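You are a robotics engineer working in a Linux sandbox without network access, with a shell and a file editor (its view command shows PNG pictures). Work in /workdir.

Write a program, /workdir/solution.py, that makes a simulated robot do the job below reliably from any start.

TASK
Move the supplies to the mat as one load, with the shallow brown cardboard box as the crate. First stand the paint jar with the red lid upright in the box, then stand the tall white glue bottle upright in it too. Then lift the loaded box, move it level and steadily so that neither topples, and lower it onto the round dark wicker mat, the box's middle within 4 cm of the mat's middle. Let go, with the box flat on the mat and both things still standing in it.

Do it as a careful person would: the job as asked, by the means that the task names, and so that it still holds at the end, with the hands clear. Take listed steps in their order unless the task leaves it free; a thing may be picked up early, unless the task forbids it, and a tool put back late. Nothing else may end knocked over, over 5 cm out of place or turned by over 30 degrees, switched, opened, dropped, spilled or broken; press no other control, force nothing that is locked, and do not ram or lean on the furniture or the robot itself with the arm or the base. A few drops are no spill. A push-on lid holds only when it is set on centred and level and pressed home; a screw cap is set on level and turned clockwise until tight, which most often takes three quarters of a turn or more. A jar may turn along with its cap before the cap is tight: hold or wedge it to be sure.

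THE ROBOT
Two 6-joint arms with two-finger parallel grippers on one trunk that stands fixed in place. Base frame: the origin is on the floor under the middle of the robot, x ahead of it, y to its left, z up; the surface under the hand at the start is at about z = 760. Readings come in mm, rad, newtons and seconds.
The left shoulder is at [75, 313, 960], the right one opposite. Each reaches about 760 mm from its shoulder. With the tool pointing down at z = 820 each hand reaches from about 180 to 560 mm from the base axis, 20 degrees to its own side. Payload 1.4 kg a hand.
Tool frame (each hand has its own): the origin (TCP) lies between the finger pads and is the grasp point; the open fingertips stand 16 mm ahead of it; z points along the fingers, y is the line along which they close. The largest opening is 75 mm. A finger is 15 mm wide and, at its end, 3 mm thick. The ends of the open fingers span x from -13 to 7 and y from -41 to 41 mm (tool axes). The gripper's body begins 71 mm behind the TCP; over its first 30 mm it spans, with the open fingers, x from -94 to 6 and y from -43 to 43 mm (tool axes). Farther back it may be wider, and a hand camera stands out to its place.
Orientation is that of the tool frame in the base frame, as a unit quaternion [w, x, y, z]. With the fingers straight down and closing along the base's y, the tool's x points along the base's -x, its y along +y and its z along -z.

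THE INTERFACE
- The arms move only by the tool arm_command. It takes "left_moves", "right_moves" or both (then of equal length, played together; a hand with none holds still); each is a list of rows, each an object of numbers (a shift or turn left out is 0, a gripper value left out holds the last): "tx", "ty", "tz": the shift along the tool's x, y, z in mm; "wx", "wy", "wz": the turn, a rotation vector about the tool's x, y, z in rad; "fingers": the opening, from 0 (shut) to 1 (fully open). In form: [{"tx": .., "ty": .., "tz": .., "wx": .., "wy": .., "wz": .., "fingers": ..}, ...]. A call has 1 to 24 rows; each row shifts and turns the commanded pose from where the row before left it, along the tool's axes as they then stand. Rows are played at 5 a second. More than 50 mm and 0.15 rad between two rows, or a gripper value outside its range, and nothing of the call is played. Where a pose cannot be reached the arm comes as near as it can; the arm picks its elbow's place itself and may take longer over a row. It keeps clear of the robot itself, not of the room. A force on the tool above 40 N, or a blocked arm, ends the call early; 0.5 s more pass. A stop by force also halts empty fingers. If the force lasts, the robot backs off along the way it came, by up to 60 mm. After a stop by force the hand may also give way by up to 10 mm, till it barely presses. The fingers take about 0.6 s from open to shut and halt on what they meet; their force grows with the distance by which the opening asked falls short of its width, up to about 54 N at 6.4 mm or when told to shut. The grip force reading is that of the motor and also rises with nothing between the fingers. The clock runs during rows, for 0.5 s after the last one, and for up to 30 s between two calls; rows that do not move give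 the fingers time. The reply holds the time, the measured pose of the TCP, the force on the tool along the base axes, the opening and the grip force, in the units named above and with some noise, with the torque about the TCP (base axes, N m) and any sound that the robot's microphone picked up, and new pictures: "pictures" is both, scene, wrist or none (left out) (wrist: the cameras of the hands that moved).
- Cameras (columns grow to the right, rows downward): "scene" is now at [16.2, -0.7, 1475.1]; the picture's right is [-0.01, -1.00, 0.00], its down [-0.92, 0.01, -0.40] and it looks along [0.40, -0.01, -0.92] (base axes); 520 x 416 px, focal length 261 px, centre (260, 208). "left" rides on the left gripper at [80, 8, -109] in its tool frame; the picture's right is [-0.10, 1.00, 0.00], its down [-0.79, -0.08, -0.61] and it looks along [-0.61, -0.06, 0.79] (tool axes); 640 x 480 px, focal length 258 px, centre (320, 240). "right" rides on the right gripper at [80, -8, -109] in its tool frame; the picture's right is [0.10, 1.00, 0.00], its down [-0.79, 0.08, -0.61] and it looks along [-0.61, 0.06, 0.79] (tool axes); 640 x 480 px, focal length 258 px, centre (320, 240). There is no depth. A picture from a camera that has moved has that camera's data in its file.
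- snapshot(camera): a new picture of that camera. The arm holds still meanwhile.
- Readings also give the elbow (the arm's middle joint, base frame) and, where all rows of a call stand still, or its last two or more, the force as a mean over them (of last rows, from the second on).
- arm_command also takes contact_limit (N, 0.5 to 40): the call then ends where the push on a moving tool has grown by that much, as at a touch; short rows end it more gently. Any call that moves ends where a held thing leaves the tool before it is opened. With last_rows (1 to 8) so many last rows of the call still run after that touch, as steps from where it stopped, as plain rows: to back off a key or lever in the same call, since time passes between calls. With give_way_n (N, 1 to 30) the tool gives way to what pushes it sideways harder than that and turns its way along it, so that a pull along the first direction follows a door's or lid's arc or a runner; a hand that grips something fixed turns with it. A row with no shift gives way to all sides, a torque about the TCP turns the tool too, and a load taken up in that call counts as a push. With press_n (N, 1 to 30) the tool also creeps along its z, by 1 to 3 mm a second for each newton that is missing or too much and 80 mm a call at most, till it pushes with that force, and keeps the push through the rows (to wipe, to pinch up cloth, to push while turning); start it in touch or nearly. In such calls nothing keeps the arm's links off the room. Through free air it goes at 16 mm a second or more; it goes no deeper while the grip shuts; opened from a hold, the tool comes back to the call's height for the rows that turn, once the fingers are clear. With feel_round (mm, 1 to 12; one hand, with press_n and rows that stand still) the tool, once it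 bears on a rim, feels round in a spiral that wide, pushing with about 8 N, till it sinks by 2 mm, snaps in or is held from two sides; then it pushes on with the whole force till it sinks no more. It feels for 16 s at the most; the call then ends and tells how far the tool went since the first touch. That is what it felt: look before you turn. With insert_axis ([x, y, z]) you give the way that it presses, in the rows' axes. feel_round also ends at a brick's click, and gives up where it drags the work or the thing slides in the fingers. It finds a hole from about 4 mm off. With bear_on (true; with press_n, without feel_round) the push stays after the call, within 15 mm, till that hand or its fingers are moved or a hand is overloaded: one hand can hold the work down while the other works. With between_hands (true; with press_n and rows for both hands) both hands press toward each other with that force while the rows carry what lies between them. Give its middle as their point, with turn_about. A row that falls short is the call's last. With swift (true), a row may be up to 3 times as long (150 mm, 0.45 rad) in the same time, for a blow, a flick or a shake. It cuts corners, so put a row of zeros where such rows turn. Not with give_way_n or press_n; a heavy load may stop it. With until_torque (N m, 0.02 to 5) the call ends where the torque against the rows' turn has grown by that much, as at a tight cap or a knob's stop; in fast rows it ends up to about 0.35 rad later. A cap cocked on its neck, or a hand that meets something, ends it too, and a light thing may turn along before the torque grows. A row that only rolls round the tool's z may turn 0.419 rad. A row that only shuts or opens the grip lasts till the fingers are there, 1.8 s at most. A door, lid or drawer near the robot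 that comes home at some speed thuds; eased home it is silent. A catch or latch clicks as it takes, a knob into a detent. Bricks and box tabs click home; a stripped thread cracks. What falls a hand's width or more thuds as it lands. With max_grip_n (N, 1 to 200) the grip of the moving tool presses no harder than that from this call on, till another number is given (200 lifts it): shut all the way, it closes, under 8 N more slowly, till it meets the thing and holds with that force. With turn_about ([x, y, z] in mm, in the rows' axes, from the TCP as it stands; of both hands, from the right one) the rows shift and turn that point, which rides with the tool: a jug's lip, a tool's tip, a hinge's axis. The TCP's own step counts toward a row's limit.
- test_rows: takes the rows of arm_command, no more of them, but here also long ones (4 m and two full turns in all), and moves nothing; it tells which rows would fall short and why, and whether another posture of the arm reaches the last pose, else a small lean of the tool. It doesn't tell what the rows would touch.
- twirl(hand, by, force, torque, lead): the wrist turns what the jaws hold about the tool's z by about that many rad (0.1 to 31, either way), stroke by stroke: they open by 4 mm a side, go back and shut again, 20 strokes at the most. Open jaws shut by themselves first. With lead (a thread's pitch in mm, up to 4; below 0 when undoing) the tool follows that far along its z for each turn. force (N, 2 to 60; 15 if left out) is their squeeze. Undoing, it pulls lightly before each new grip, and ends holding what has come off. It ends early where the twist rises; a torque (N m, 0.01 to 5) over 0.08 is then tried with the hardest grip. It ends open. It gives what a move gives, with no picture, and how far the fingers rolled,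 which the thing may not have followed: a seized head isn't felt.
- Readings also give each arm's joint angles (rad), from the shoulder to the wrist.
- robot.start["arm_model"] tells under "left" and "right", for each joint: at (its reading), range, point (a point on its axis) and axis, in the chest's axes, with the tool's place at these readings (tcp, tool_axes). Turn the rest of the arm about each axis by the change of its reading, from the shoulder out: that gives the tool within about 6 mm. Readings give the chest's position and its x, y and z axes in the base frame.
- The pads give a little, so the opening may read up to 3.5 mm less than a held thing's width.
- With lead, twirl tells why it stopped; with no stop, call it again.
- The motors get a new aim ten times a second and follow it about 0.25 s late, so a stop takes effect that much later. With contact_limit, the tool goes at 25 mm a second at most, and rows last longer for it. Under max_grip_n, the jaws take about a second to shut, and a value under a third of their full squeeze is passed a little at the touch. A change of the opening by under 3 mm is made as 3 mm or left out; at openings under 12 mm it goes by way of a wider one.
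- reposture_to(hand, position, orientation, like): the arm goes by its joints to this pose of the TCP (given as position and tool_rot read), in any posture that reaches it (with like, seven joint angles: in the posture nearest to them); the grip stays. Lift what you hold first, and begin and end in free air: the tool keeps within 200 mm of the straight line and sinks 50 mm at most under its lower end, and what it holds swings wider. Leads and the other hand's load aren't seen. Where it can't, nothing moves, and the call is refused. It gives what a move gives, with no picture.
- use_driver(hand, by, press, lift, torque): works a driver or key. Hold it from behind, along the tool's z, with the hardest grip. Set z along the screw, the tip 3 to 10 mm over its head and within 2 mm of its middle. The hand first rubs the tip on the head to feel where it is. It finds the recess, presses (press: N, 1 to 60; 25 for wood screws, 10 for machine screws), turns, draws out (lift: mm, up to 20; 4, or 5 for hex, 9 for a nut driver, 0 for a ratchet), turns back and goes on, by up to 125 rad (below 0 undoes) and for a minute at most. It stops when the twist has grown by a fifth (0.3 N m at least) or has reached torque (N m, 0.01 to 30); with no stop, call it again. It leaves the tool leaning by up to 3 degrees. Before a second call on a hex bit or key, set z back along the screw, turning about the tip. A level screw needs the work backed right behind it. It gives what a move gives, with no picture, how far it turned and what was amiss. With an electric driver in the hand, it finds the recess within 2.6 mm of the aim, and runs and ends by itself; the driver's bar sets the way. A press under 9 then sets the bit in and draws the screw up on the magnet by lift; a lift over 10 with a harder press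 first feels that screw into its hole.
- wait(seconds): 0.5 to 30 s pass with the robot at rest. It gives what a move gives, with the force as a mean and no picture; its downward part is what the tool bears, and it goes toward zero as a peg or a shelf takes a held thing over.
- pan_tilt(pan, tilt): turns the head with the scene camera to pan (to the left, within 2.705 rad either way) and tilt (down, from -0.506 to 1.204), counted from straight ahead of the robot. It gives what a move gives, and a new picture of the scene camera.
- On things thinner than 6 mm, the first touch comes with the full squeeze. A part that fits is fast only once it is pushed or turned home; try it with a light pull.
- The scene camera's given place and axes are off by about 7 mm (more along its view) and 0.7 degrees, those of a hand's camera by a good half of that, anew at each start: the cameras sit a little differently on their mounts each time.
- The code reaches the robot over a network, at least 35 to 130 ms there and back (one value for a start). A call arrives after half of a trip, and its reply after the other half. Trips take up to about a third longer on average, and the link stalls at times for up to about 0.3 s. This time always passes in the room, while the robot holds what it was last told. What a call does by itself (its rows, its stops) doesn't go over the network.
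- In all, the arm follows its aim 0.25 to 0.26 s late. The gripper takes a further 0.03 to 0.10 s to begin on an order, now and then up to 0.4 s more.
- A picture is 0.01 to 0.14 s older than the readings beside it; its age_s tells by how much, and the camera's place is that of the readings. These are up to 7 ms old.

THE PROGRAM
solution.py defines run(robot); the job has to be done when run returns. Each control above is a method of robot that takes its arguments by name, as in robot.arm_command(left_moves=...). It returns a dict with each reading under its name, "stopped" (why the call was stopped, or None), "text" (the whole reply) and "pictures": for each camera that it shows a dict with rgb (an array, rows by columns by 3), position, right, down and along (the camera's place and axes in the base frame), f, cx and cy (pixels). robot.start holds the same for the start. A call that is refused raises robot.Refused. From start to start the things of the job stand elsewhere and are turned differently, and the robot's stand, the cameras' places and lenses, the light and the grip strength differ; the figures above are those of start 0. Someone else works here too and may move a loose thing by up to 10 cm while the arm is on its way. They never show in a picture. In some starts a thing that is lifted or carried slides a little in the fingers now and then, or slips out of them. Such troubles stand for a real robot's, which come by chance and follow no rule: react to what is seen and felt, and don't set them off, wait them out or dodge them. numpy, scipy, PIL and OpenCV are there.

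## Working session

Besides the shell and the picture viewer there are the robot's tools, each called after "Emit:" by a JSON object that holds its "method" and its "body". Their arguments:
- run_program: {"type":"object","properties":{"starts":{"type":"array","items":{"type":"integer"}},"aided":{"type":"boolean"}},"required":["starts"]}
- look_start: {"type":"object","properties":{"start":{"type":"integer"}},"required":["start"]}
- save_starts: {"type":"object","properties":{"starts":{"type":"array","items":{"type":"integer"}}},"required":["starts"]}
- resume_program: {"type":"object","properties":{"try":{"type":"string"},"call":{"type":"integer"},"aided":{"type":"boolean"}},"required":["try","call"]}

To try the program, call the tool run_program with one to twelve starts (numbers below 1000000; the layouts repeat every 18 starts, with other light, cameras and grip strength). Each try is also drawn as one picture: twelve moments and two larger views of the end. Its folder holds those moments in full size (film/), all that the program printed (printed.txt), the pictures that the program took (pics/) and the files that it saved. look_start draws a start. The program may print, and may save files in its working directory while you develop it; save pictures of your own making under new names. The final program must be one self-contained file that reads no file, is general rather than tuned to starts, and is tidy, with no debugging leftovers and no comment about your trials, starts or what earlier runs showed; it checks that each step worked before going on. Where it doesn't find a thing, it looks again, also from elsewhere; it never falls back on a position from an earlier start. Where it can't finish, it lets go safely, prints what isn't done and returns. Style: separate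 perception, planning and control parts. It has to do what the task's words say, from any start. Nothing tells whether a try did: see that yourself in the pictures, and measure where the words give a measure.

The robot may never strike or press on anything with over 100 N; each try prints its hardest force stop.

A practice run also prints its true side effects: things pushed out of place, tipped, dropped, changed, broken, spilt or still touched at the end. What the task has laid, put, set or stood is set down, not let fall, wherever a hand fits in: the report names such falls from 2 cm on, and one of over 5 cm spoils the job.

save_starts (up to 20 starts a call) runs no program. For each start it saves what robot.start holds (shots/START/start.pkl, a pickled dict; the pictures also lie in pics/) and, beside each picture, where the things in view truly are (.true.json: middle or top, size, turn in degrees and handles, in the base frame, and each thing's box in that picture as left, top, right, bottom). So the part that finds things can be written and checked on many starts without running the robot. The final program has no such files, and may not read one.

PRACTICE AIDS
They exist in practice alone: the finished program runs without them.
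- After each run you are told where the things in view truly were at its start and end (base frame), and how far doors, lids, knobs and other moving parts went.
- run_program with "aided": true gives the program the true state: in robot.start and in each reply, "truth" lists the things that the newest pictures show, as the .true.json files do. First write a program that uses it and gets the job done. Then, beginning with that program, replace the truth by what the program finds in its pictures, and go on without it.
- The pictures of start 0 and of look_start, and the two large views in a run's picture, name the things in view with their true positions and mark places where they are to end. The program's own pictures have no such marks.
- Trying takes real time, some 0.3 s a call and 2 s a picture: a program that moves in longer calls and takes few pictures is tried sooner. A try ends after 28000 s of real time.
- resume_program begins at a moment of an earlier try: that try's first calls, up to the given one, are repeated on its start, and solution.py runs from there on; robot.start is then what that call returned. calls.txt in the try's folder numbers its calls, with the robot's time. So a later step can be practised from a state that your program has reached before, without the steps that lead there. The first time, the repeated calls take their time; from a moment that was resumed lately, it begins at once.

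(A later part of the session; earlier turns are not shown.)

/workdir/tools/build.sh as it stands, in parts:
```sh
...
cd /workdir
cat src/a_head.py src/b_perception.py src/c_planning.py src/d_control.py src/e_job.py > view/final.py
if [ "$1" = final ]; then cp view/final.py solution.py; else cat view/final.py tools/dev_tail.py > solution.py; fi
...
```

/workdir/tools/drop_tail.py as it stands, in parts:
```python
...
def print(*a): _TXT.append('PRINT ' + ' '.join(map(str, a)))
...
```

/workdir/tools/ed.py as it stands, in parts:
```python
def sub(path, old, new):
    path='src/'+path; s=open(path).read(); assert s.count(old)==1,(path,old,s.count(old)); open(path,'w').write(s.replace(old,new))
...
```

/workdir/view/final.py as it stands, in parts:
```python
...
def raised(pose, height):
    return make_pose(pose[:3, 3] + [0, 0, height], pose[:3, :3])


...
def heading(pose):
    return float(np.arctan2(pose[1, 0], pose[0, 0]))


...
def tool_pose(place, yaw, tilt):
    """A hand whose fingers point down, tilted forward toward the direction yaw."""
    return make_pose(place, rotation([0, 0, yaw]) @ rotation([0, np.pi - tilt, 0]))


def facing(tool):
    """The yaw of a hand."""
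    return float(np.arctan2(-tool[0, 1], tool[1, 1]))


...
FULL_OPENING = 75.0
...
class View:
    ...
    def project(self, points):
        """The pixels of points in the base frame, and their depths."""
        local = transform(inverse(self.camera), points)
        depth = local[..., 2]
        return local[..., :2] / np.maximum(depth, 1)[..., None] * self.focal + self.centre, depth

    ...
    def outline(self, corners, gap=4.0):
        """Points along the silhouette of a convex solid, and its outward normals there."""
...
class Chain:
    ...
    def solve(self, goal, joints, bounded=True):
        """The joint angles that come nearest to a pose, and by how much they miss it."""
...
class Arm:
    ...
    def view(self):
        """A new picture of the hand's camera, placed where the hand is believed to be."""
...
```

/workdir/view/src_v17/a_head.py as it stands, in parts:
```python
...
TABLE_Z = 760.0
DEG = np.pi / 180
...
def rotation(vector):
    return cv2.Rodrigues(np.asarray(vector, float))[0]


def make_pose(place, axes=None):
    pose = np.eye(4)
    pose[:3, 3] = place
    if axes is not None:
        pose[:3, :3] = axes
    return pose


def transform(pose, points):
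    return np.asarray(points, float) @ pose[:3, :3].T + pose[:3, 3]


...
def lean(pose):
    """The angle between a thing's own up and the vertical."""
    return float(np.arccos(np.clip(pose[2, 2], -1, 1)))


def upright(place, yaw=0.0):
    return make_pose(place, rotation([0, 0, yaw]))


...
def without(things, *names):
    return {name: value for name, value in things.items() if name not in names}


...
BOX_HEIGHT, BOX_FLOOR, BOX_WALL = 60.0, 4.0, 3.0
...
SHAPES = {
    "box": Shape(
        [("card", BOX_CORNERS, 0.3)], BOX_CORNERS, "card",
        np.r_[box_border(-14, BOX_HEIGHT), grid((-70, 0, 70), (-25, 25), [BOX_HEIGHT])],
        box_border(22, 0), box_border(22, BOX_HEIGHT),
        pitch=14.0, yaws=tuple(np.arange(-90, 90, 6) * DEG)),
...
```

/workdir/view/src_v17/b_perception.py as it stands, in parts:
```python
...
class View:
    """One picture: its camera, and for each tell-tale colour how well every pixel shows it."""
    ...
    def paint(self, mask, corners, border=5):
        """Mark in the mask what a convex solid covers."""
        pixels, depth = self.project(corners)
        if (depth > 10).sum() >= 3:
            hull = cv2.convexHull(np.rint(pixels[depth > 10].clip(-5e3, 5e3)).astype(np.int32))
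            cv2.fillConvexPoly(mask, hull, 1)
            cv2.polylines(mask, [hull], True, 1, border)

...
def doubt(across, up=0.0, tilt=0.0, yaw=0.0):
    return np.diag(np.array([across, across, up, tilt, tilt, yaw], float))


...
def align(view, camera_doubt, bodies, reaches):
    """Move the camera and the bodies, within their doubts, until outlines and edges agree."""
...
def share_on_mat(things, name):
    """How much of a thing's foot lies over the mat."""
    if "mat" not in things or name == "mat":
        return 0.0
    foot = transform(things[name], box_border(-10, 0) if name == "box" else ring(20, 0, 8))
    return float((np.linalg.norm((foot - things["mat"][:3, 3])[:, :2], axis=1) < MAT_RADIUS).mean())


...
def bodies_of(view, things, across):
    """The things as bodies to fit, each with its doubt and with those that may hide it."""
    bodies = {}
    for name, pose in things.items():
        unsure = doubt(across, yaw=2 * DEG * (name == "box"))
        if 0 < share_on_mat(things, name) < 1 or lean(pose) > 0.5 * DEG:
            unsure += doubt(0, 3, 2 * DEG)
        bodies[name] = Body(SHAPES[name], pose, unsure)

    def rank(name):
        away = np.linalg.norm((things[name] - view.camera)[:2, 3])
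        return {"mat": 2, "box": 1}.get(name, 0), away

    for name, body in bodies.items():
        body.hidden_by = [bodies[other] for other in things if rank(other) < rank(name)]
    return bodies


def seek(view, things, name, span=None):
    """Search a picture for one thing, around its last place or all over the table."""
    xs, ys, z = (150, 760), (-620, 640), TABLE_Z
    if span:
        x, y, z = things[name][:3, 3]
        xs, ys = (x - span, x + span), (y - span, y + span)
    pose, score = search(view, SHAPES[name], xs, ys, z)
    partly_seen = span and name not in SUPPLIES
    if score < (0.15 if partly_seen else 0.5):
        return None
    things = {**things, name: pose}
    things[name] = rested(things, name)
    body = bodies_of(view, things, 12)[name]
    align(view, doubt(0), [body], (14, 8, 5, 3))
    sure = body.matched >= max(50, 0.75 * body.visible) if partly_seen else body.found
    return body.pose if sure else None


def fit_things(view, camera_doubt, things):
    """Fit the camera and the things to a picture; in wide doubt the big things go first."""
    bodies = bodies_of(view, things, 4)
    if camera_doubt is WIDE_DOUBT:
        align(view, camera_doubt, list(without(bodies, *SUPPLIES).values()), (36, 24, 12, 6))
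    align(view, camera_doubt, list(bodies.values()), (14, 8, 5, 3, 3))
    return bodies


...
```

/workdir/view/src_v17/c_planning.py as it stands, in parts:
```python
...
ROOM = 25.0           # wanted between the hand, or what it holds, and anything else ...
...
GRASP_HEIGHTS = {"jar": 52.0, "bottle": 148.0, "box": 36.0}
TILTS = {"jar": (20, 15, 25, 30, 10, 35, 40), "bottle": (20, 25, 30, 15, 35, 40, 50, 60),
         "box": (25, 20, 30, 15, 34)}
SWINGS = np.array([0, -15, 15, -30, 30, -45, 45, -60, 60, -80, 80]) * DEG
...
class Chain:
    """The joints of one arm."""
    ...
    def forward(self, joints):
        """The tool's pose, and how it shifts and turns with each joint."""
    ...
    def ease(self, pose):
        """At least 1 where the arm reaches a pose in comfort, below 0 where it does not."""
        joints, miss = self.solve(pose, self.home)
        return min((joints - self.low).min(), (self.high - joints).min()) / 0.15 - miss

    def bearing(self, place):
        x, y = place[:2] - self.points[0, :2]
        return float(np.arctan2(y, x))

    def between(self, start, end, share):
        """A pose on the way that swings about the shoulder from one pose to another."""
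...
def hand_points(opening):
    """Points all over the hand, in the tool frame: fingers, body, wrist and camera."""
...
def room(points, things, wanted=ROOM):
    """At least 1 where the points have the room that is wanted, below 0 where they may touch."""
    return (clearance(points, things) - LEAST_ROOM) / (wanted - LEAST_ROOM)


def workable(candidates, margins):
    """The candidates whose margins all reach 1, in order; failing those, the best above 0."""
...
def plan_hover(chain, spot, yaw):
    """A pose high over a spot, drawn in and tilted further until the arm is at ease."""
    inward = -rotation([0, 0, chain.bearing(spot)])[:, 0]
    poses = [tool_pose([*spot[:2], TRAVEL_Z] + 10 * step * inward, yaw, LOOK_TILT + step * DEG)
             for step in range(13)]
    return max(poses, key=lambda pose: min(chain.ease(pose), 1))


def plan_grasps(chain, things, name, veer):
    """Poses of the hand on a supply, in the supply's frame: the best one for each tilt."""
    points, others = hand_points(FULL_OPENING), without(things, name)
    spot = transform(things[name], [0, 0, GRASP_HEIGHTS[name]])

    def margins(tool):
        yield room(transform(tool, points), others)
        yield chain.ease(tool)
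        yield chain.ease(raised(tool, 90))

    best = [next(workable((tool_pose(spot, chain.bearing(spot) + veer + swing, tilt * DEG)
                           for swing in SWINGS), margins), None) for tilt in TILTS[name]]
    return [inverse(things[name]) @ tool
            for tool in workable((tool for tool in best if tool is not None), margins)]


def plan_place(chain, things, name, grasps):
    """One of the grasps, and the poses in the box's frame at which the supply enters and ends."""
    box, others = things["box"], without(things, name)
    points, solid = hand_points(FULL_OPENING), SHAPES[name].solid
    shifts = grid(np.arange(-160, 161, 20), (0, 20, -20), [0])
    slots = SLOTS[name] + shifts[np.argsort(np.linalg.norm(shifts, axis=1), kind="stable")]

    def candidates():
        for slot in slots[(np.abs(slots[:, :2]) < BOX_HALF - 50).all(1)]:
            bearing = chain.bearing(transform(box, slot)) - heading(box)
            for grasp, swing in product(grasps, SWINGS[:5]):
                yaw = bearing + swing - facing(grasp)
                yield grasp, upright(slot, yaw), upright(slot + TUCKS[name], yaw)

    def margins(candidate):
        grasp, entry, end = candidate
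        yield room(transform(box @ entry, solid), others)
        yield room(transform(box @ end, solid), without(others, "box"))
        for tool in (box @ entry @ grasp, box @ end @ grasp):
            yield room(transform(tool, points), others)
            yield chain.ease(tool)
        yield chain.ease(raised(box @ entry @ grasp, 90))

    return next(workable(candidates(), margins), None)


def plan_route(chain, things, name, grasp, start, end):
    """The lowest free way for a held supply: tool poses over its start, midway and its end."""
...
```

View /workdir/view/a.png

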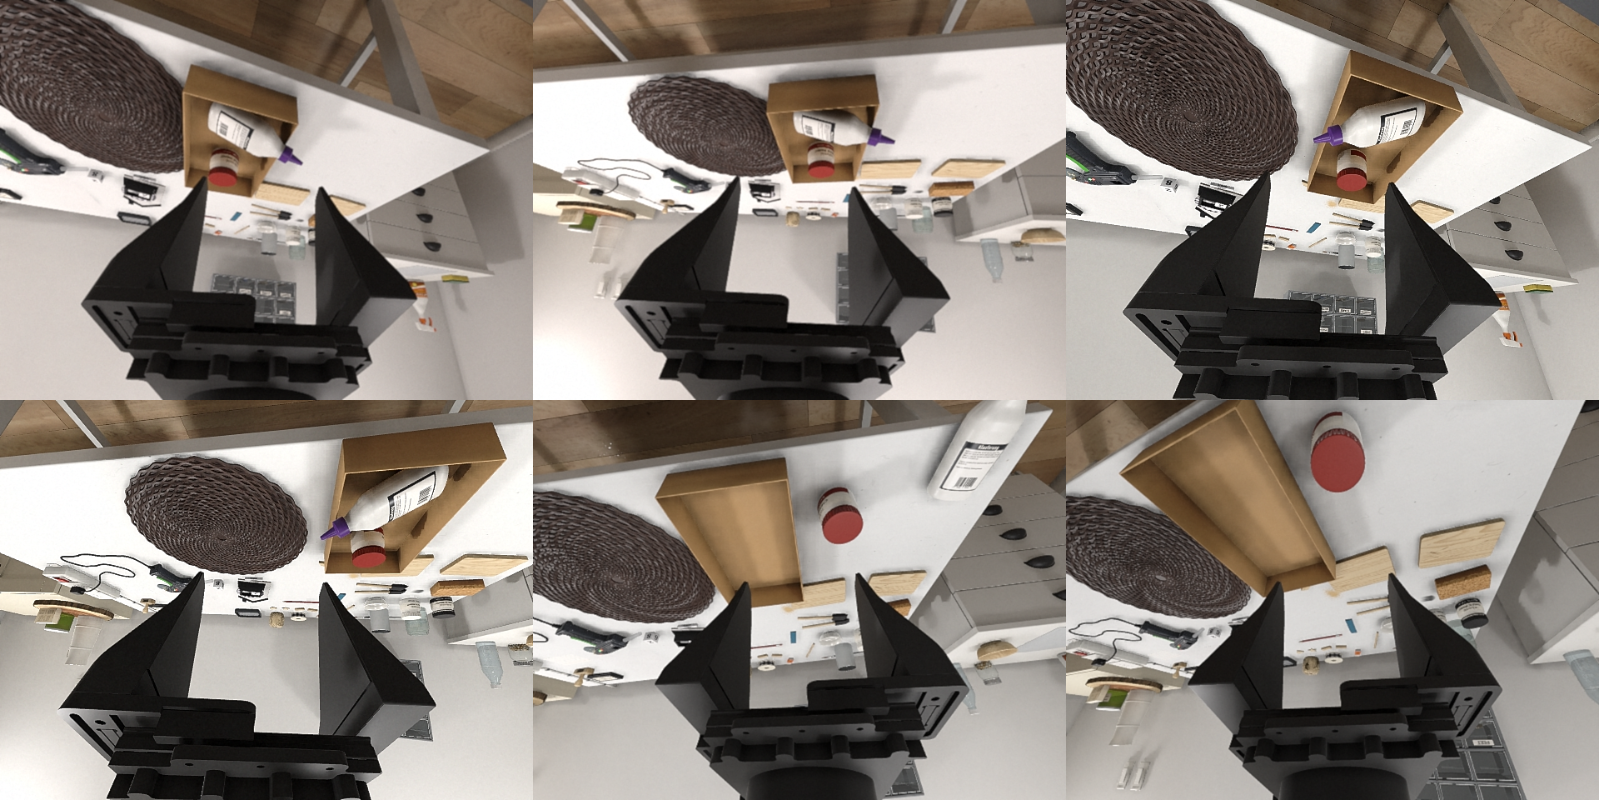

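```bash
cd /workdir; python - <<'E'
import sys; sys.path.insert(0,'tools')
from ed import *
sub('a_head.py','''def upright(place, yaw=0.0):''','''def stands(pose):
    return lean(pose) < 10 * DEG


def upright(place, yaw=0.0):''')
sub('b_perception.py','''        if 0 < share_on_mat(things, name) < 1 or lean(pose) > 0.5 * DEG:
''','''        if not stands(pose):
            unsure += doubt(0, 1, 5 * DEG, 5 * DEG)
        elif 0 < share_on_mat(things, name) < 1 or lean(pose) > 0.5 * DEG:
''')
sub('b_perception.py','''def fit_things(view, camera_doubt, things):''','''def seek_fallen(view, things):
    """Search a close picture for the cap of a bottle that leans or lies."""
    shape = SHAPES["bottle"]
    shown = ((view.shows[shape.colour] > 0.5) & (view.blocked == 0)).astype(np.uint8)
    _, labels, stats, middles = cv2.connectedComponentsWithStats(shown)
    eye, bodies = view.camera[:3, 3], []

    def overlap(pose, patch):
        covered = np.zeros_like(shown)
        for _, corners, _ in shape.parts:
            view.paint(covered, transform(pose, corners), border=1)
        return np.count_nonzero(covered & patch) / np.count_nonzero(covered | patch)

    for label in 1 + np.flatnonzero(stats[1:, cv2.CC_STAT_AREA] > 120):
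        patch, poses = (labels == label).astype(np.uint8), []
        ray = view.camera[:3, :3] @ np.r_[(middles[label] - view.centre) / view.focal, 1]
        for tilt, yaw in product(np.arange(15, 91, 7.5) * DEG, np.arange(0, 360, 15) * DEG):
            axes = rotation([0, 0, yaw]) @ rotation([0, tilt, 0])
            cap = axes @ [0, 0, 147]
            z = TABLE_Z + BOX_FLOOR + 21 * np.sin(tilt) + cap[2]
            poses.append(make_pose(eye + ray * (z - eye[2]) / min(ray[2], -0.1) - cap, axes))
        for pose in sorted(poses, key=lambda pose: -overlap(pose, patch))[:4]:
            body = bodies_of(view, {**things, "bottle": pose}, 12)["bottle"]
            align(view, doubt(0), [body], (8, 5, 3, 3))
            if body.matched >= max(14, 0.8 * body.visible) and not stands(body.pose):
                bodies.append((overlap(body.pose, patch), body.pose))
    return max(bodies, key=lambda pair: pair[0])[1] if bodies else None


def fit_things(view, camera_doubt, things):''')
E
tools/build.sh; cat > tools/t_fallen.py <<'E'
import pickle,time,sys
exec(open('view/final.py').read())
np.set_printoptions(precision=0,suppress=True,linewidth=180,sign=' ')
for d in sys.argv[1:]:
    d,first=d.split(':')
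    L=pickle.load(open(f'runs/{d}/log.pkl','rb'))
    n=0
    for i,e in enumerate(L):
        if i<int(first) or len(e)<5 or 'scene' in e[2]['pictures'] or n>=4: continue
        n+=1
        pic=list(e[2]['pictures'].values())[0]; v=View(pic); v.camera=e[4]['camera']
        v.blocked=np.unpackbits(e[4]['gripper']).reshape(480,640)
        th=without(e[4]['bodies'],'bottle'); t0=time.time()
        p=seek_fallen(v,th)
        t=[t for t in e[2].get('truth',[]) if t['name']=='glue bottle']
        print(d,i,None if p is None else (transform(p,[0,0,87.5]),'cap',transform(p,[0,0,140]),round(lean(p)/DEG),round(np.arctan2(p[1,2],p[0,2])/DEG)),[(x['centre'],x['tilt']) for x in t],'%.1fs'%(time.time()-t0))
E
python tools/t_fallen.py 023_start408:110 022_start16:114 022_start2:80 022_start7:120 022_start9:140 020_start1000:100 020_start1011:100 | sed 's/array//g'
```

```text
1266 view/final.py
023_start408 113 (([ 459.,   97.,  799.]), 'cap', ([ 460.,  149.,  807.]), 81, 89) [] 0.1s
023_start408 120 (([ 450.,   93.,  800.]), 'cap', ([ 460.,  144.,  809.]), 80, 78) [] 0.1s
023_start408 127 (([ 469.,  100.,  798.]), 'cap', ([ 470.,  152.,  806.]), 81, 89) [] 0.1s
023_start408 134 (([ 460.,   97.,  799.]), 'cap', ([ 460.,  149.,  807.]), 81, 89) [] 0.1s
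022_start16 116 (([ 374.,   98.,  813.]), 'cap', ([ 387.,   50.,  831.]), 71, -75) [([361.0, 92.0, 814.0], 68)] 0.1s
022_start16 121 (([ 380.,   99.,  813.]), 'cap', ([ 392.,   51.,  829.]), 71, -76) [([361.0, 92.0, 814.0], 68)] 0.1s
022_start16 126 (([ 375.,   97.,  814.]), 'cap', ([ 387.,   49.,  832.]), 70, -75) [([361.0, 92.0, 814.0], 68)] 0.1s
022_start16 131 (([ 375.,   98.,  813.]), 'cap', ([ 388.,   50.,  830.]), 71, -75) [([361.0, 92.0, 814.0], 68)] 0.1sTraceback (most recent call last):
  File "/workdir/tools/t_fallen.py", line 6, in <module>
    L=pickle.load(open(f'runs/{d}/log.pkl','rb'))
                  ~~~~^^^^^^^^^^^^^^^^^^^^^^^^^^
FileNotFoundError: [Errno 2] No such file or directory: 'runs/020_start1000/log.pkl'
```

```bash
cd /workdir; cat > tools/z_fallen.py <<'E'
import pickle,time,sys
exec(open('view/final.py').read())
np.set_printoptions(precision=0,suppress=True,linewidth=180,sign=' ')
ims=[]
for d in sys.argv[1:]:
    d,i=d.split(':')
    e=pickle.load(open(f'runs/{d}/log.pkl','rb'))[int(i)]
    pic=list(e[2]['pictures'].values())[0]; v=View(pic); v.camera=e[4]['camera']
    v.blocked=np.unpackbits(e[4]['gripper']).reshape(480,640)
    th=without(e[4]['bodies'],'bottle'); p=seek_fallen(v,th)
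    print(d,'box',th['box'][:3,3],[(t['name'],t['centre'],t['size'],t['yaw'],t['tilt'],t['foot_top_z']) for t in e[2].get('truth',[]) if t['name'] in('gift box','glue bottle')])
    c=v.project(transform(p,[[0,0,110]]))[0][0].astype(int); S=5
    im=cv2.resize(pic['rgb'],None,fx=S,fy=S,interpolation=cv2.INTER_CUBIC)
    for cs in [x[1] for x in SHAPES['bottle'].parts]+[SHAPES['bottle'].solid]:
        pts,_=v.outline(transform(p,cs),gap=2)
        for x,y in (v.project(pts)[0]+.5)*S-.5: cv2.circle(im,(int(x),int(y)),1,(0,255,0),-1)
    ims.append(im[(c[1]-50)*S:(c[1]+50)*S,(c[0]-70)*S:(c[0]+70)*S])
cv2.imwrite('view/a.png',np.hstack(ims)[...,::-1])
E
python tools/z_fallen.py 023_start408:113 022_start16:116; cat runs/023_start408/printed.txt | tail -3; ls runs/023_start408
```

```text
023_start408 box [ 502.   40.  766.] []
Setback: the right hand does not see the bottle
Setback: the right hand does not see the bottle
Not done: the box is not on the middle of the mat; a last close look has not shown both supplies standing in the box
calls.txt
film
film.png
log.pkl
pics
printed.txt
solution.py
trace.txtTraceback (most recent call last):
  File "/workdir/tools/z_fallen.py", line 11, in <module>
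    print(d,'box',th['box'][:3,3],[(t['name'],t['centre'],t['size'],t['yaw'],t['tilt'],t['foot_top_z']) for t in e[2].get('truth',[]) if t['name'] in('gift box','glue bottle')])
                                              ~^^^^^^^^^^
KeyError: 'centre'
```

View /workdir/view/a.png

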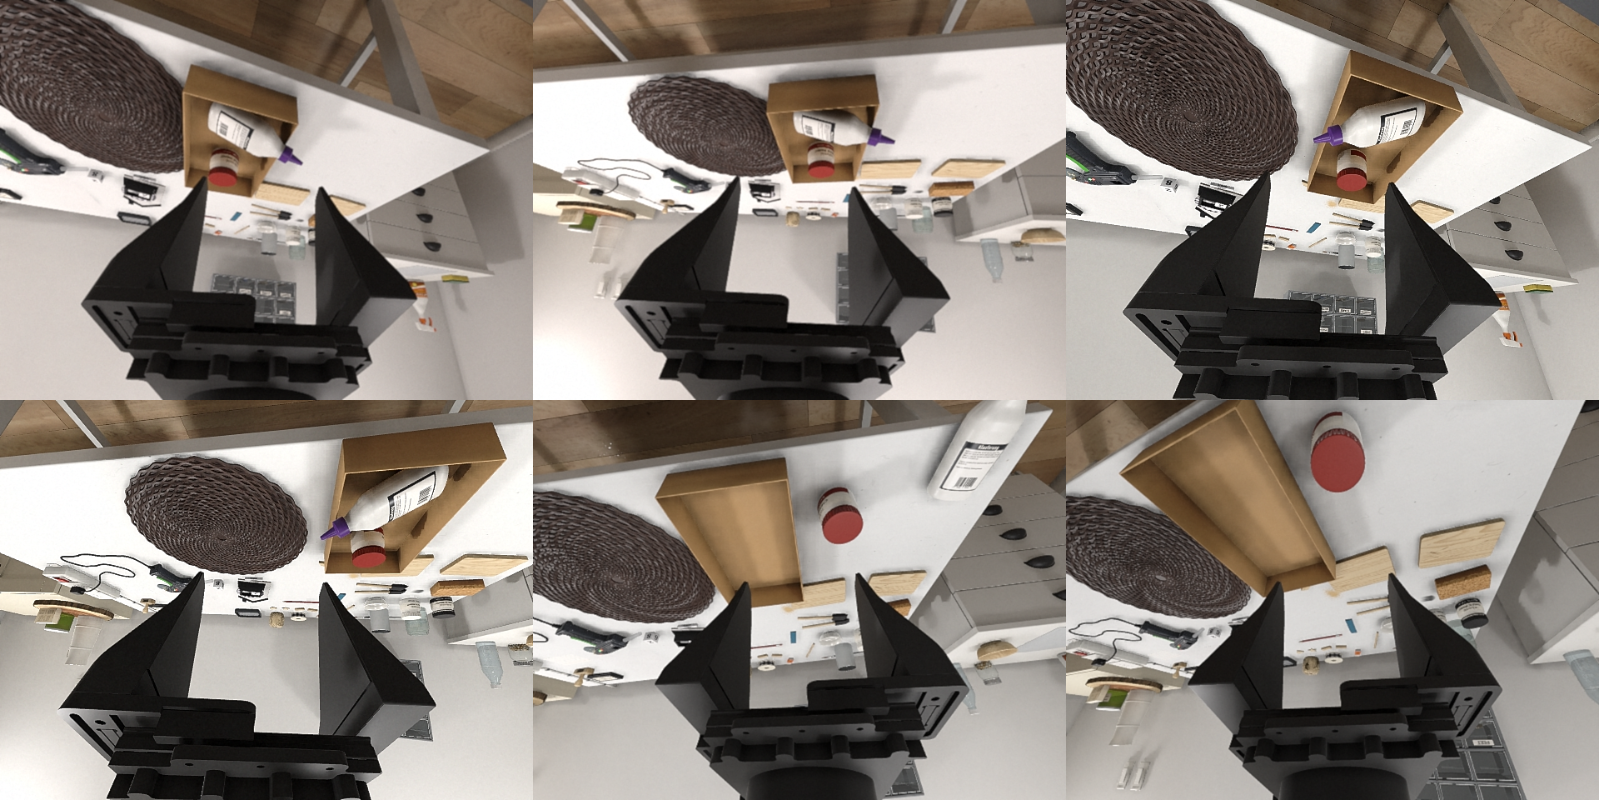

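```bash
cd /workdir; sed -i "s/if t\['name'\] in('gift box','glue bottle')/if 'centre' in t and t['name'] in('gift box','glue bottle')/" tools/z_fallen.py; python tools/z_fallen.py 023_start408:113 022_start16:116 && python -c "
from PIL import Image
im=Image.open('/workdir/view/a.png'); im.resize((1120,400)).save('/workdir/view/b.png')"
```

```text
023_start408 box [ 502.   40.  766.] []
022_start16 box [ 436.  126.  760.] [('glue bottle', [361.0, 92.0, 814.0], [66.0, 42.0, 175.0], 18.0, 68, [762.0, 866.0]), ('gift box', [427.0, 123.0, 790.0], [280.0, 170.0, 60.0], 2.0, 0, [760.0, 820.0])]
```

View /workdir/view/b.png

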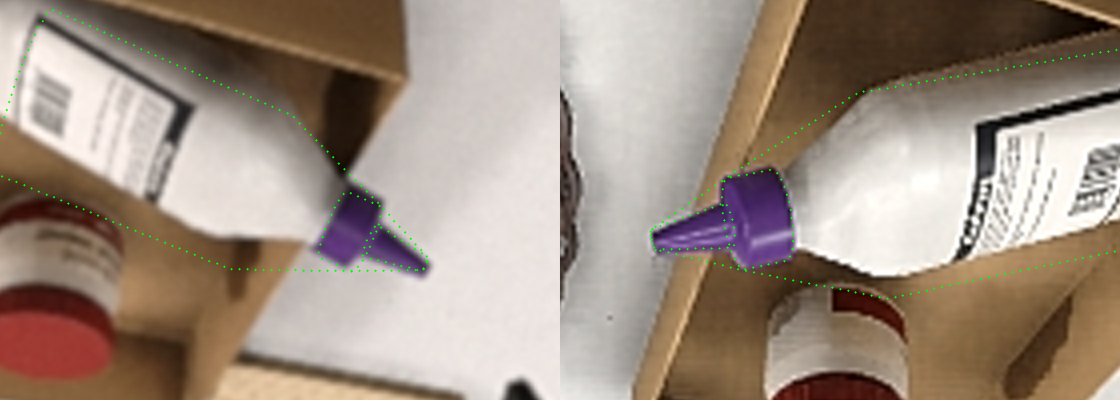

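```bash
cd /workdir; python - <<'E'
import sys; sys.path.insert(0,'tools')
from ed import *
sub('b_perception.py','''def seek(view, things, name, span=None):
    """Search a picture for one thing, around its last place or all over the table."""
''','''def seek_standing(view, things, name, span):
''')
sub('b_perception.py','''    """Search a close picture for the cap of a bottle that leans or lies."""
''','''    """The pose of a bottle that leans or lies, from its cap in a close picture, or None."""
''')
sub('b_perception.py','''            if body.matched >= max(14, 0.8 * body.visible) and not stands(body.pose):
                bodies.append((overlap(body.pose, patch), body.pose))
    return max(bodies, key=lambda pair: pair[0])[1] if bodies else None
''','''            score = overlap(body.pose, patch)
            if body.agreement > 0.8 and score > best_score and not stands(body.pose):
                best, best_score = body.pose, score
    return best


def seek(view, things, name, span=None):
    """Search a picture for one thing, around its last place or all over the table."""
    pose = seek_standing(view, things, name, span)
    return seek_fallen(view, things) if pose is None and name == "bottle" else pose
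''')
sub('b_perception.py','''    eye, bodies = view.camera[:3, 3], []
''','''    eye, best, best_score = view.camera[:3, 3], None, 0.6
''')
between('c_planning.py','def plan_grasps(','def plan_place(','''def plan_grasps(chain, things, name, veer):
    """Poses of the hand on a supply, in the supply's frame: the best one for each tilt."""
    pose, others = things[name], without(things, name)
    points = hand_points(FULL_OPENING)
    if stands(pose):
        yaw = chain.bearing(pose[:3, 3]) - heading(pose) + veer
        choices, swings = [(yaw, tilt) for tilt in TILTS[name]], SWINGS
    else:  # from its upper side, facing its tip or its foot
        yaw = np.arctan2(pose[2, 1], pose[2, 0])
        choices = [(yaw + side, tilt) for tilt in TILTS["fallen"] for side in (0, np.pi)]
        swings = SWINGS[:5]

    def margins(grasp):
        tool = pose @ grasp
        yield (transform(tool, points[points[:, 2] < -60])[:, 2].min() - TABLE_Z) / ROOM - 0.6
        yield room(transform(tool, points), others)
        yield chain.ease(tool)
        yield chain.ease(raised(tool, 90))

    best = [next(workable((tool_pose([0, 0, GRASP_HEIGHTS[name]], yaw + swing, tilt * DEG)
                           for swing in swings), margins), None) for yaw, tilt in choices]
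    return list(workable((grasp for grasp in best if grasp is not None), margins))


''')
sub('c_planning.py','''         "box": (25, 20, 30, 15, 34)}''','''         "box": (25, 20, 30, 15, 34), "fallen": (20, 30, 10, 40, 0, 50, -10, 60, -20, 70)}''')
E
tools/build.sh; cat > tools/t_recover.py <<'E'
import pickle,time,sys
exec(open('view/final.py').read())
np.set_printoptions(precision=0,suppress=True,linewidth=180,sign=' ')
L=pickle.load(open('view/layouts.pkl','rb'))
rng=np.random.default_rng(0)
def fallen(foot,d,t): return make_pose([*foot,4+21*np.sin(t*DEG)],rotation([0,0,d*DEG])@rotation([0,t*DEG,0]))
def state(k):
    u=rng.uniform
    if k=='left': d=u(65,115); return fallen((u(-90,-40),85-125*np.sin(d*DEG)),d,u(55,70))
    if k=='right': d=u(-115,-60); return fallen((u(-105,-60),-85-125*np.sin(d*DEG)),d,u(55,70))
    if k=='near': d=u(160,200); return fallen((-30,u(-20,50)),d,u(55,65))
    if k=='lean': return fallen((u(-110,-70),40),u(70,110),20)
    if k=='flat': return fallen((-125,u(40,50)),u(-4,4),90)
st=pickle.load(open('shots/0/start.pkl','rb')); ch={s:Chain(st,s) for s in('left','right')}
for k in sys.argv[1:]:
  for i in range(10):
    s=rng.integers(18); share=rng.uniform(0,1)
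    th={n:upright([x,y,760],((yaw+90)%180-90)*DEG*(n=='box')) for n,(x,y,yaw) in L[s].items()}
    th['box'][:2,3]+=share*(th['mat']-th['box'])[:2,3]
    th['jar']=th['box']@upright([55,-25 if k=='flat' else -10,4]); th['bottle']=th['box']@state(k)
    out=f"{k} box {th['box'][:2,3]} d {np.arctan2(th['bottle'][1,2],th['bottle'][0,2])/DEG:4.0f}"
    for side,c in ch.items():
        t0=time.time(); g=plan_grasps(c,th,'bottle',0); p=plan_place(c,th,'bottle',g) if g else None
        ro=p and plan_route(c,th,'bottle',p[0],th['bottle'],th['box']@p[1])
        out+=f' | {side[0]} {len(g):2d}'
        if p:
            T=th['bottle']@p[0]; E_=th['box']@p[1]@p[0]
            out+=f" yaw {facing(T)/DEG:4.0f}>{facing(E_)/DEG:4.0f} tilt {np.arcsin(T[2,0])/-DEG:3.0f}>{np.arcsin(p[0][2,0])/-DEG:3.0f} slot {p[1][0,3]:4.0f} {'ok' if ro else 'NOROUTE'}"
        else: out+=' '*42
        out+=' %.0fs'%(time.time()-t0)
    print(out)
E
python tools/t_recover.py left right
```

```text
1280 view/final.py
left box [403. -74.] d   67 | l  1 yaw   54> -53 tilt   5> 70 slot  -79 ok 0s | r  1 yaw   54>  43 tilt   5> 70 slot  -79 ok 0s
left box [ 432. -171.] d   94 | l  1                                           0s | r  1 yaw   94>  28 tilt  -3> 60 slot  -79 ok 0s
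left box [ 481. -143.] d   65 | l  1 yaw   47> -51 tilt  17> 70 slot  -79 ok 1s | r  1 yaw   57>  28 tilt  15> 70 slot  -79 ok 0s
left box [ 476. -116.] d   74 | l  1                                           0s | r  1 yaw   59>  32 tilt   9> 70 slot  -79 ok 0s
left box [511. -71.] d   66 | l  1 yaw   53> -43 tilt   7> 70 slot  -79 ok 0s | r  0                                           0s
left box [ 522. -191.] d   96 | l  1                                           1s | r  1 yaw   85>  19 tilt   3> 70 slot  -79 ok 0s
left box [ 474. -153.] d   98 | l  1                                           1s | r  1 yaw   98>  27 tilt   9> 70 slot  -79 ok 0s
left box [ 447.   18.] d  101 | l  1                                           0s | r  1 yaw   93>  48 tilt  11> 70 slot  -79 ok 0s
left box [ 534. -216.] d  112 | l  1                                           1s | r  1 yaw  112>  15 tilt -14> 50 slot  -79 ok 0s
left box [ 456.   10.] d   95 | l  1                                           0s | r  1 yaw   87>  46 tilt  10> 70 slot  -79 ok 0s
right box [501. -60.] d  -81 | l  0                                           0s | r  1 yaw  -68>  36 tilt   5> 70 slot  -79 ok 0s
right box [ 479. -134.] d -102 | l  0                                           1s | r 11 yaw -102>  29 tilt -36> 20 slot  -79 ok 0s
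right box [ 498.   63.] d  -90 | l  1 yaw  -82> -31 tilt  12> 70 slot  -79 ok 0s | r  2                                           1s
right box [443.  -6.] d  -93 | l  1 yaw  -84> -43 tilt  14> 70 slot  -79 ok 0s | r  4                                           1s
right box [ 379.   34.] d  -79 | l  1 yaw  -67> -75 tilt   3> 70 slot  -79 ok 0s | r  1 yaw  -67>  56 tilt   3> 70 slot  -79 ok 0s
right box [458.  -3.] d -109 | l  1 yaw -104> -41 tilt   2> 70 slot  -79 ok 0s | r  1                                           0s
right box [ 538. -236.] d  -88 | l  0                                           0s | r  1 yaw  -73>  12 tilt   8> 70 slot  -79 ok 0s
right box [ 540. -248.] d  -63 | l  0                                           0s | r  1 yaw  -50>  11 tilt   6> 70 slot  -79 ok 0s
right box [ 516. -104.] d  -72 | l  0                                           0s | r  1 yaw  -59>  30 tilt   6> 70 slot  -79 ok 0s
right box [ 476. -110.] d  -64 | l  0                                           0s | r  1 yaw  -50>  32 tilt   6> 70 slot  -79 ok 0s
```

```bash
cd /workdir; python - <<'E'
import sys; sys.path.insert(0,'tools')
from ed import *
sub('c_planning.py','''        yield room(transform(tool, points), others)
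        yield chain.ease(tool)
        yield chain.ease(raised(tool, 90))

    best =''','''        yield room(transform(tool, points), others, ROOM if stands(pose) else 0.4 * ROOM)
        yield chain.ease(tool)
        yield chain.ease(raised(tool, 90))

    best =''')
E
tools/build.sh; python tools/t_recover.py left right near lean flat | awk 'NR%10<7' | sed 's/  */ /g; s/slot -79//g'
```

```text
1280 view/final.py
left box [403. -74.] d 67 | l 8 yaw 61> -53 tilt -45> 20  ok 0s | r 1 yaw 54> 43 tilt 5> 70  ok 0s
left box [ 432. -171.] d 94 | l 3 1s | r 1 yaw 94> 13 tilt 7> 70  ok 0s
left box [ 481. -143.] d 65 | l 6 yaw 47> -51 tilt -11> 40  ok 1s | r 1 yaw 57> 28 tilt 15> 70  ok 0s
left box [ 476. -116.] d 74 | l 10 yaw 74> -49 tilt -33> 30  ok 0s | r 1 yaw 59> 32 tilt 9> 70  ok 0s
left box [511. -71.] d 66 | l 7 yaw 60> -43 tilt -33> 30  ok 1s | r 0 0s
left box [ 522. -191.] d 96 | l 1 0s | r 1 yaw 85> 19 tilt 3> 70  ok 0s
left box [ 456. 10.] d 95 | l 7 yaw 87> -40 tilt -39> 20  ok 0s | r 1 yaw 79> 46 tilt 11> 70  ok 0s
right box [501. -60.] d -81 | l 0 0s | r 6 yaw -68> 36 tilt -38> 20  ok 0s
right box [ 479. -134.] d -102 | l 0 1s | r 13 yaw -102> 29 tilt -36> 20  ok 0s
right box [ 498. 63.] d -90 | l 2 yaw -73> -31 tilt 5> 60  ok 0s | r 10 yaw -73> 47 tilt -22> 30  ok 0s
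right box [443. -6.] d -93 | l 2 yaw -75> -43 tilt 7> 60  ok 0s | r 10 yaw -84> 46 tilt -34> 20  ok 0s
right box [ 379. 34.] d -79 | l 1 yaw -67> -75 tilt 3> 70  ok 0s | r 6 yaw -74> 56 tilt -47> 20  ok 0s
right box [458. -3.] d -109 | l 1 yaw -104> -41 tilt 2> 70  ok 0s | r 1 0s
right box [ 476. -110.] d -64 | l 0 0s | r 5 yaw -50> 32 tilt -29> 30  ok 0s
near box [ 488. -240.] d 161 | l 2 1s | r 6 yaw 154> 13 tilt -43> 20  ok 0s
near box [ 488. -187.] d 166 | l 2 1s | r 7 yaw 159> 21 tilt -42> 20  ok 0s
near box [ 464. -139.] d 169 | l 5 yaw -177> -52 tilt -27> 30  ok 0s | r 7 yaw 169> 30 tilt -44> 20  ok 0s
near box [453. -23.] d -178 | l 8 yaw -172> -44 tilt -42> 20  ok 0s | r 7 yaw 175> 44 tilt -42> 20  ok 0s
near box [ 527. -117.] d -175 | l 10 yaw -168> -45 tilt -21> 40  ok 1s | r 3 1s
near box [ 402. 27.] d 179 | l 7 yaw -174> -41 tilt -42> 20  ok 0s | r 9 yaw 179> 54 tilt -44> 20  ok 0s
near box [ 418. -162.] d -168 | l 7 yaw -151> -58 tilt -22> 30  ok 1s | r 2 1s
lean box [ 481. -144.] d 108 | l 7 yaw -72> -51 tilt 60> 40  ok 1s | r 5 yaw 80> 28 tilt 12> 30  ok 0s
lean box [508. -55.] d 94 | l 10 yaw -86> -42 tilt 50> 30  ok 0s | r 4 yaw 65> 36 tilt 22> 40  ok 0s
lean box [414. -16.] d 95 | l 14 yaw -85> -45 tilt 40> 20  ok 0s | r 4 yaw 81> 49 tilt 21> 40  ok 0s
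lean box [392. -3.] d 87 | l 15 yaw -93> -48 tilt 40> 20  ok 0s | r 4 yaw 72> 52 tilt 21> 40  ok 0s
lean box [ 390. 7.] d 73 | l 17 yaw -107> -47 tilt 40> 20  ok 0s | r 4 yaw 59> 53 tilt 21> 40  ok 0s
lean box [ 473. -142.] d 98 | l 10 yaw -82> -51 tilt 60> 40  ok 1s | r 5 yaw 70> 29 tilt 12> 30  ok 0s
lean box [ 483. -208.] d 90 | l 7 yaw -90> -55 tilt 70> 50  ok 1s | r 5 yaw 62> 19 tilt 12> 30  ok 0s
flat box [ 440. -198.] d -4 | l 0 0s | r 0 0s
flat box [ 484. -263.] d 1 | l 0 0s | r 0 0s
flat box [ 485. -177.] d -0 | l 0 0s | r 0 0s
flat box [452. -17.] d 1 | l 0 0s | r 0 0s
flat box [416. -23.] d -8 | l 0 0s | r 0 0s
flat box [518. -64.] d -2 | l 0 0s | r 0 0s
flat box [ 474. -148.] d 1 | l 0 0s | r 0 0s
```

```bash
cd /workdir; python - <<'E'
import pickle
exec(open('view/final.py').read())
st=pickle.load(open('shots/0/start.pkl','rb'))
for s in('left','right'):
    c=Chain(st,s); print((c.low/DEG).round(),(c.high/DEG).round(),(c.home/DEG).round())
E
```

```text
[-146.  -86.   21.  -86.    4. -116.] [171. 116. 173.  83. 176. 116.] [-40.   4. 102.  74.  91. -40.]
[-146.  -86.   21.  -86.    4. -116.] [171. 116. 173.  83. 176. 116.] [34. 20. 81. 78. 90. 34.]
```

```bash
cd /workdir; python - <<'E'
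import pickle
exec(open('view/final.py').read())
st=pickle.load(open('shots/0/start.pkl','rb'))
c=Chain(st,'left')
for yaw,t in((-174,-42),(61,-45),(0,20),(0,-42)):
    T=tool_pose((270,50,840),yaw*DEG,t*DEG); j,m=c.solve(T,c.home); print(yaw,t,(j/DEG).round(),round(m,2),round(c.ease(T),2),np.arcsin(T[2,0])/-DEG)
E
```

```text
-174 -42 [  76.   20.  136.   16.  131. -101.] 0.02 1.7 -41.99999999999999
61 -45 [ 23.  29. 124.  33.  45.  82.] 0.01 3.96 -45.0
0 20 [ 52.  14. 121.  32. 106.  50.] 0.01 5.9 20.000000000000007
0 -42 [35. 55. 75. 83. 67. 29.] 7.04 -7.04 -41.99999999999999
```

```bash
cd /workdir; python - <<'E'
s=open('tools/t_recover.py').read()
a=s.index("    for side,c in ch.items():")
s=s[:a]+'''    for side,c in ch.items():
        g=plan_grasps(c,th,'bottle',0); p=plan_place(c,th,'bottle',g) if g else None
        ro=p and plan_route(c,th,'bottle',p[0],th['bottle'],th['box']@p[1])
        if not ro: continue
        T=th['bottle']@p[0]; spot=(th['box']+th['bottle'])[:3,3]/2
        way=[plan_hover(c,np.array([max(spot[0]-130,270),spot[1]]),0),raised(T,90),T,*ro,th['box']@p[1]@p[0]]
        j=c.solve(way[0],c.home)[0]; ms=[]
        for b in way[1:]:
            a=c.forward(j)[0]; w=0
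            for sh in np.linspace(0,1,15):
                j,m=c.solve(c.between(a,b,sh),j); w=max(w,m)
            ms.append('%.0f/%.0f'%(w,m) if w>.5 else '-')
        out+=f" | {side[0]} {len(g)} yaw {facing(T)/DEG:.0f} tilt {np.arcsin(T[2,0])/-DEG:.0f}>{np.arcsin(p[0][2,0])/-DEG:.0f} "+' '.join(ms)
    print(out)
'''
open('tools/t_recover.py','w').write(s)
E
python tools/t_recover.py left right near lean | awk 'NR%10<9' | sed 's/  */ /g'
```

```text
left box [403. -74.] d 67 | l 8 yaw 61 tilt -45>20 - - - - 2/0 - | r 1 yaw 54 tilt 5>70 - - - - - -
left box [ 432. -171.] d 94 | r 1 yaw 94 tilt 7>70 - - - - - -
left box [ 481. -143.] d 65 | l 6 yaw 47 tilt -11>40 - - - - - - | r 1 yaw 57 tilt 15>70 - - - - - -
left box [ 476. -116.] d 74 | l 10 yaw 74 tilt -33>30 - - - - - - | r 1 yaw 59 tilt 9>70 - - - - - -
left box [511. -71.] d 66 | l 7 yaw 60 tilt -33>30 - - - - - -
left box [ 522. -191.] d 96 | r 1 yaw 85 tilt 3>70 - - - - - -
left box [ 474. -153.] d 98 | r 2 yaw 90 tilt 0>60 - - - - - -
left box [ 447. 18.] d 101 | l 5 yaw 93 tilt -47>10 - - - - - - | r 1 yaw 93 tilt 11>70 - - - - - -
left box [ 456. 10.] d 95 | l 7 yaw 87 tilt -39>20 - - - - - - | r 1 yaw 79 tilt 11>70 - - - - - -
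right box [501. -60.] d -81 | r 6 yaw -68 tilt -38>20 - - - - - -
right box [ 479. -134.] d -102 | r 13 yaw -102 tilt -36>20 - - - - - -
right box [ 498. 63.] d -90 | l 2 yaw -73 tilt 5>60 - - - - - - | r 10 yaw -73 tilt -22>30 - - - - - -
right box [443. -6.] d -93 | l 2 yaw -75 tilt 7>60 - - - - - - | r 10 yaw -84 tilt -34>20 - - - - - -
right box [ 379. 34.] d -79 | l 1 yaw -67 tilt 3>70 - - - - - - | r 6 yaw -74 tilt -47>20 - - - - - -
right box [458. -3.] d -109 | l 1 yaw -104 tilt 2>70 - - - - - -
right box [ 538. -236.] d -88 | r 2 yaw -73 tilt -1>60 - - - - - -
right box [ 540. -248.] d -63 | r 2 yaw -50 tilt -3>60 - - - - - -
right box [ 476. -110.] d -64 | r 5 yaw -50 tilt -29>30 - - - - - -
near box [ 488. -240.] d 161 | r 6 yaw 154 tilt -43>20 - - - - - -
near box [ 488. -187.] d 166 | r 7 yaw 159 tilt -42>20 - - - - - -
near box [ 464. -139.] d 169 | l 5 yaw -177 tilt -27>30 - - - - - - | r 7 yaw 169 tilt -44>20 - - - - - -
near box [453. -23.] d -178 | l 8 yaw -172 tilt -42>20 - - - - - - | r 7 yaw 175 tilt -42>20 - - - - - -
near box [ 527. -117.] d -175 | l 10 yaw -168 tilt -21>40 - - - - - -
near box [ 402. 27.] d 179 | l 7 yaw -174 tilt -42>20 - - - - - - | r 9 yaw 179 tilt -44>20 - - - - - -
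near box [ 482. -251.] d 163 | r 6 yaw 146 tilt -32>20 - - - - - -
near box [ 538. -239.] d -178
near box [ 418. -162.] d -168 | l 7 yaw -151 tilt -22>30 - - - - - -
lean box [ 481. -144.] d 108 | l 7 yaw -72 tilt 60>40 - - - - - - | r 5 yaw 80 tilt 12>30 - - - - - -
lean box [508. -55.] d 94 | l 10 yaw -86 tilt 50>30 - - - - - - | r 4 yaw 65 tilt 22>40 - - - - - -
lean box [414. -16.] d 95 | l 14 yaw -85 tilt 40>20 - - - - - - | r 4 yaw 81 tilt 21>40 - - - - - -
lean box [392. -3.] d 87 | l 15 yaw -93 tilt 40>20 - - - - - - | r 4 yaw 72 tilt 21>40 - - - - - -
lean box [ 390. 7.] d 73 | l 17 yaw -107 tilt 40>20 - - - - - - | r 4 yaw 59 tilt 21>40 - - - - - -
lean box [ 473. -142.] d 98 | l 10 yaw -82 tilt 60>40 - - - - - - | r 5 yaw 70 tilt 12>30 - - - - - -
lean box [ 364. 91.] d 71 | l 13 yaw -80 tilt 37>20 - - - - - - | r 2 yaw 71 tilt 40>60 - - - - - -
lean box [459. -8.] d 90 | l 15 yaw -90 tilt 40>20 - - - - - - | r 4 yaw 61 tilt 22>40 - - - - - -
lean box [ 483. -208.] d 90 | l 7 yaw -90 tilt 70>50 - - - - - - | r 5 yaw 62 tilt 12>30 - - - - - -
```

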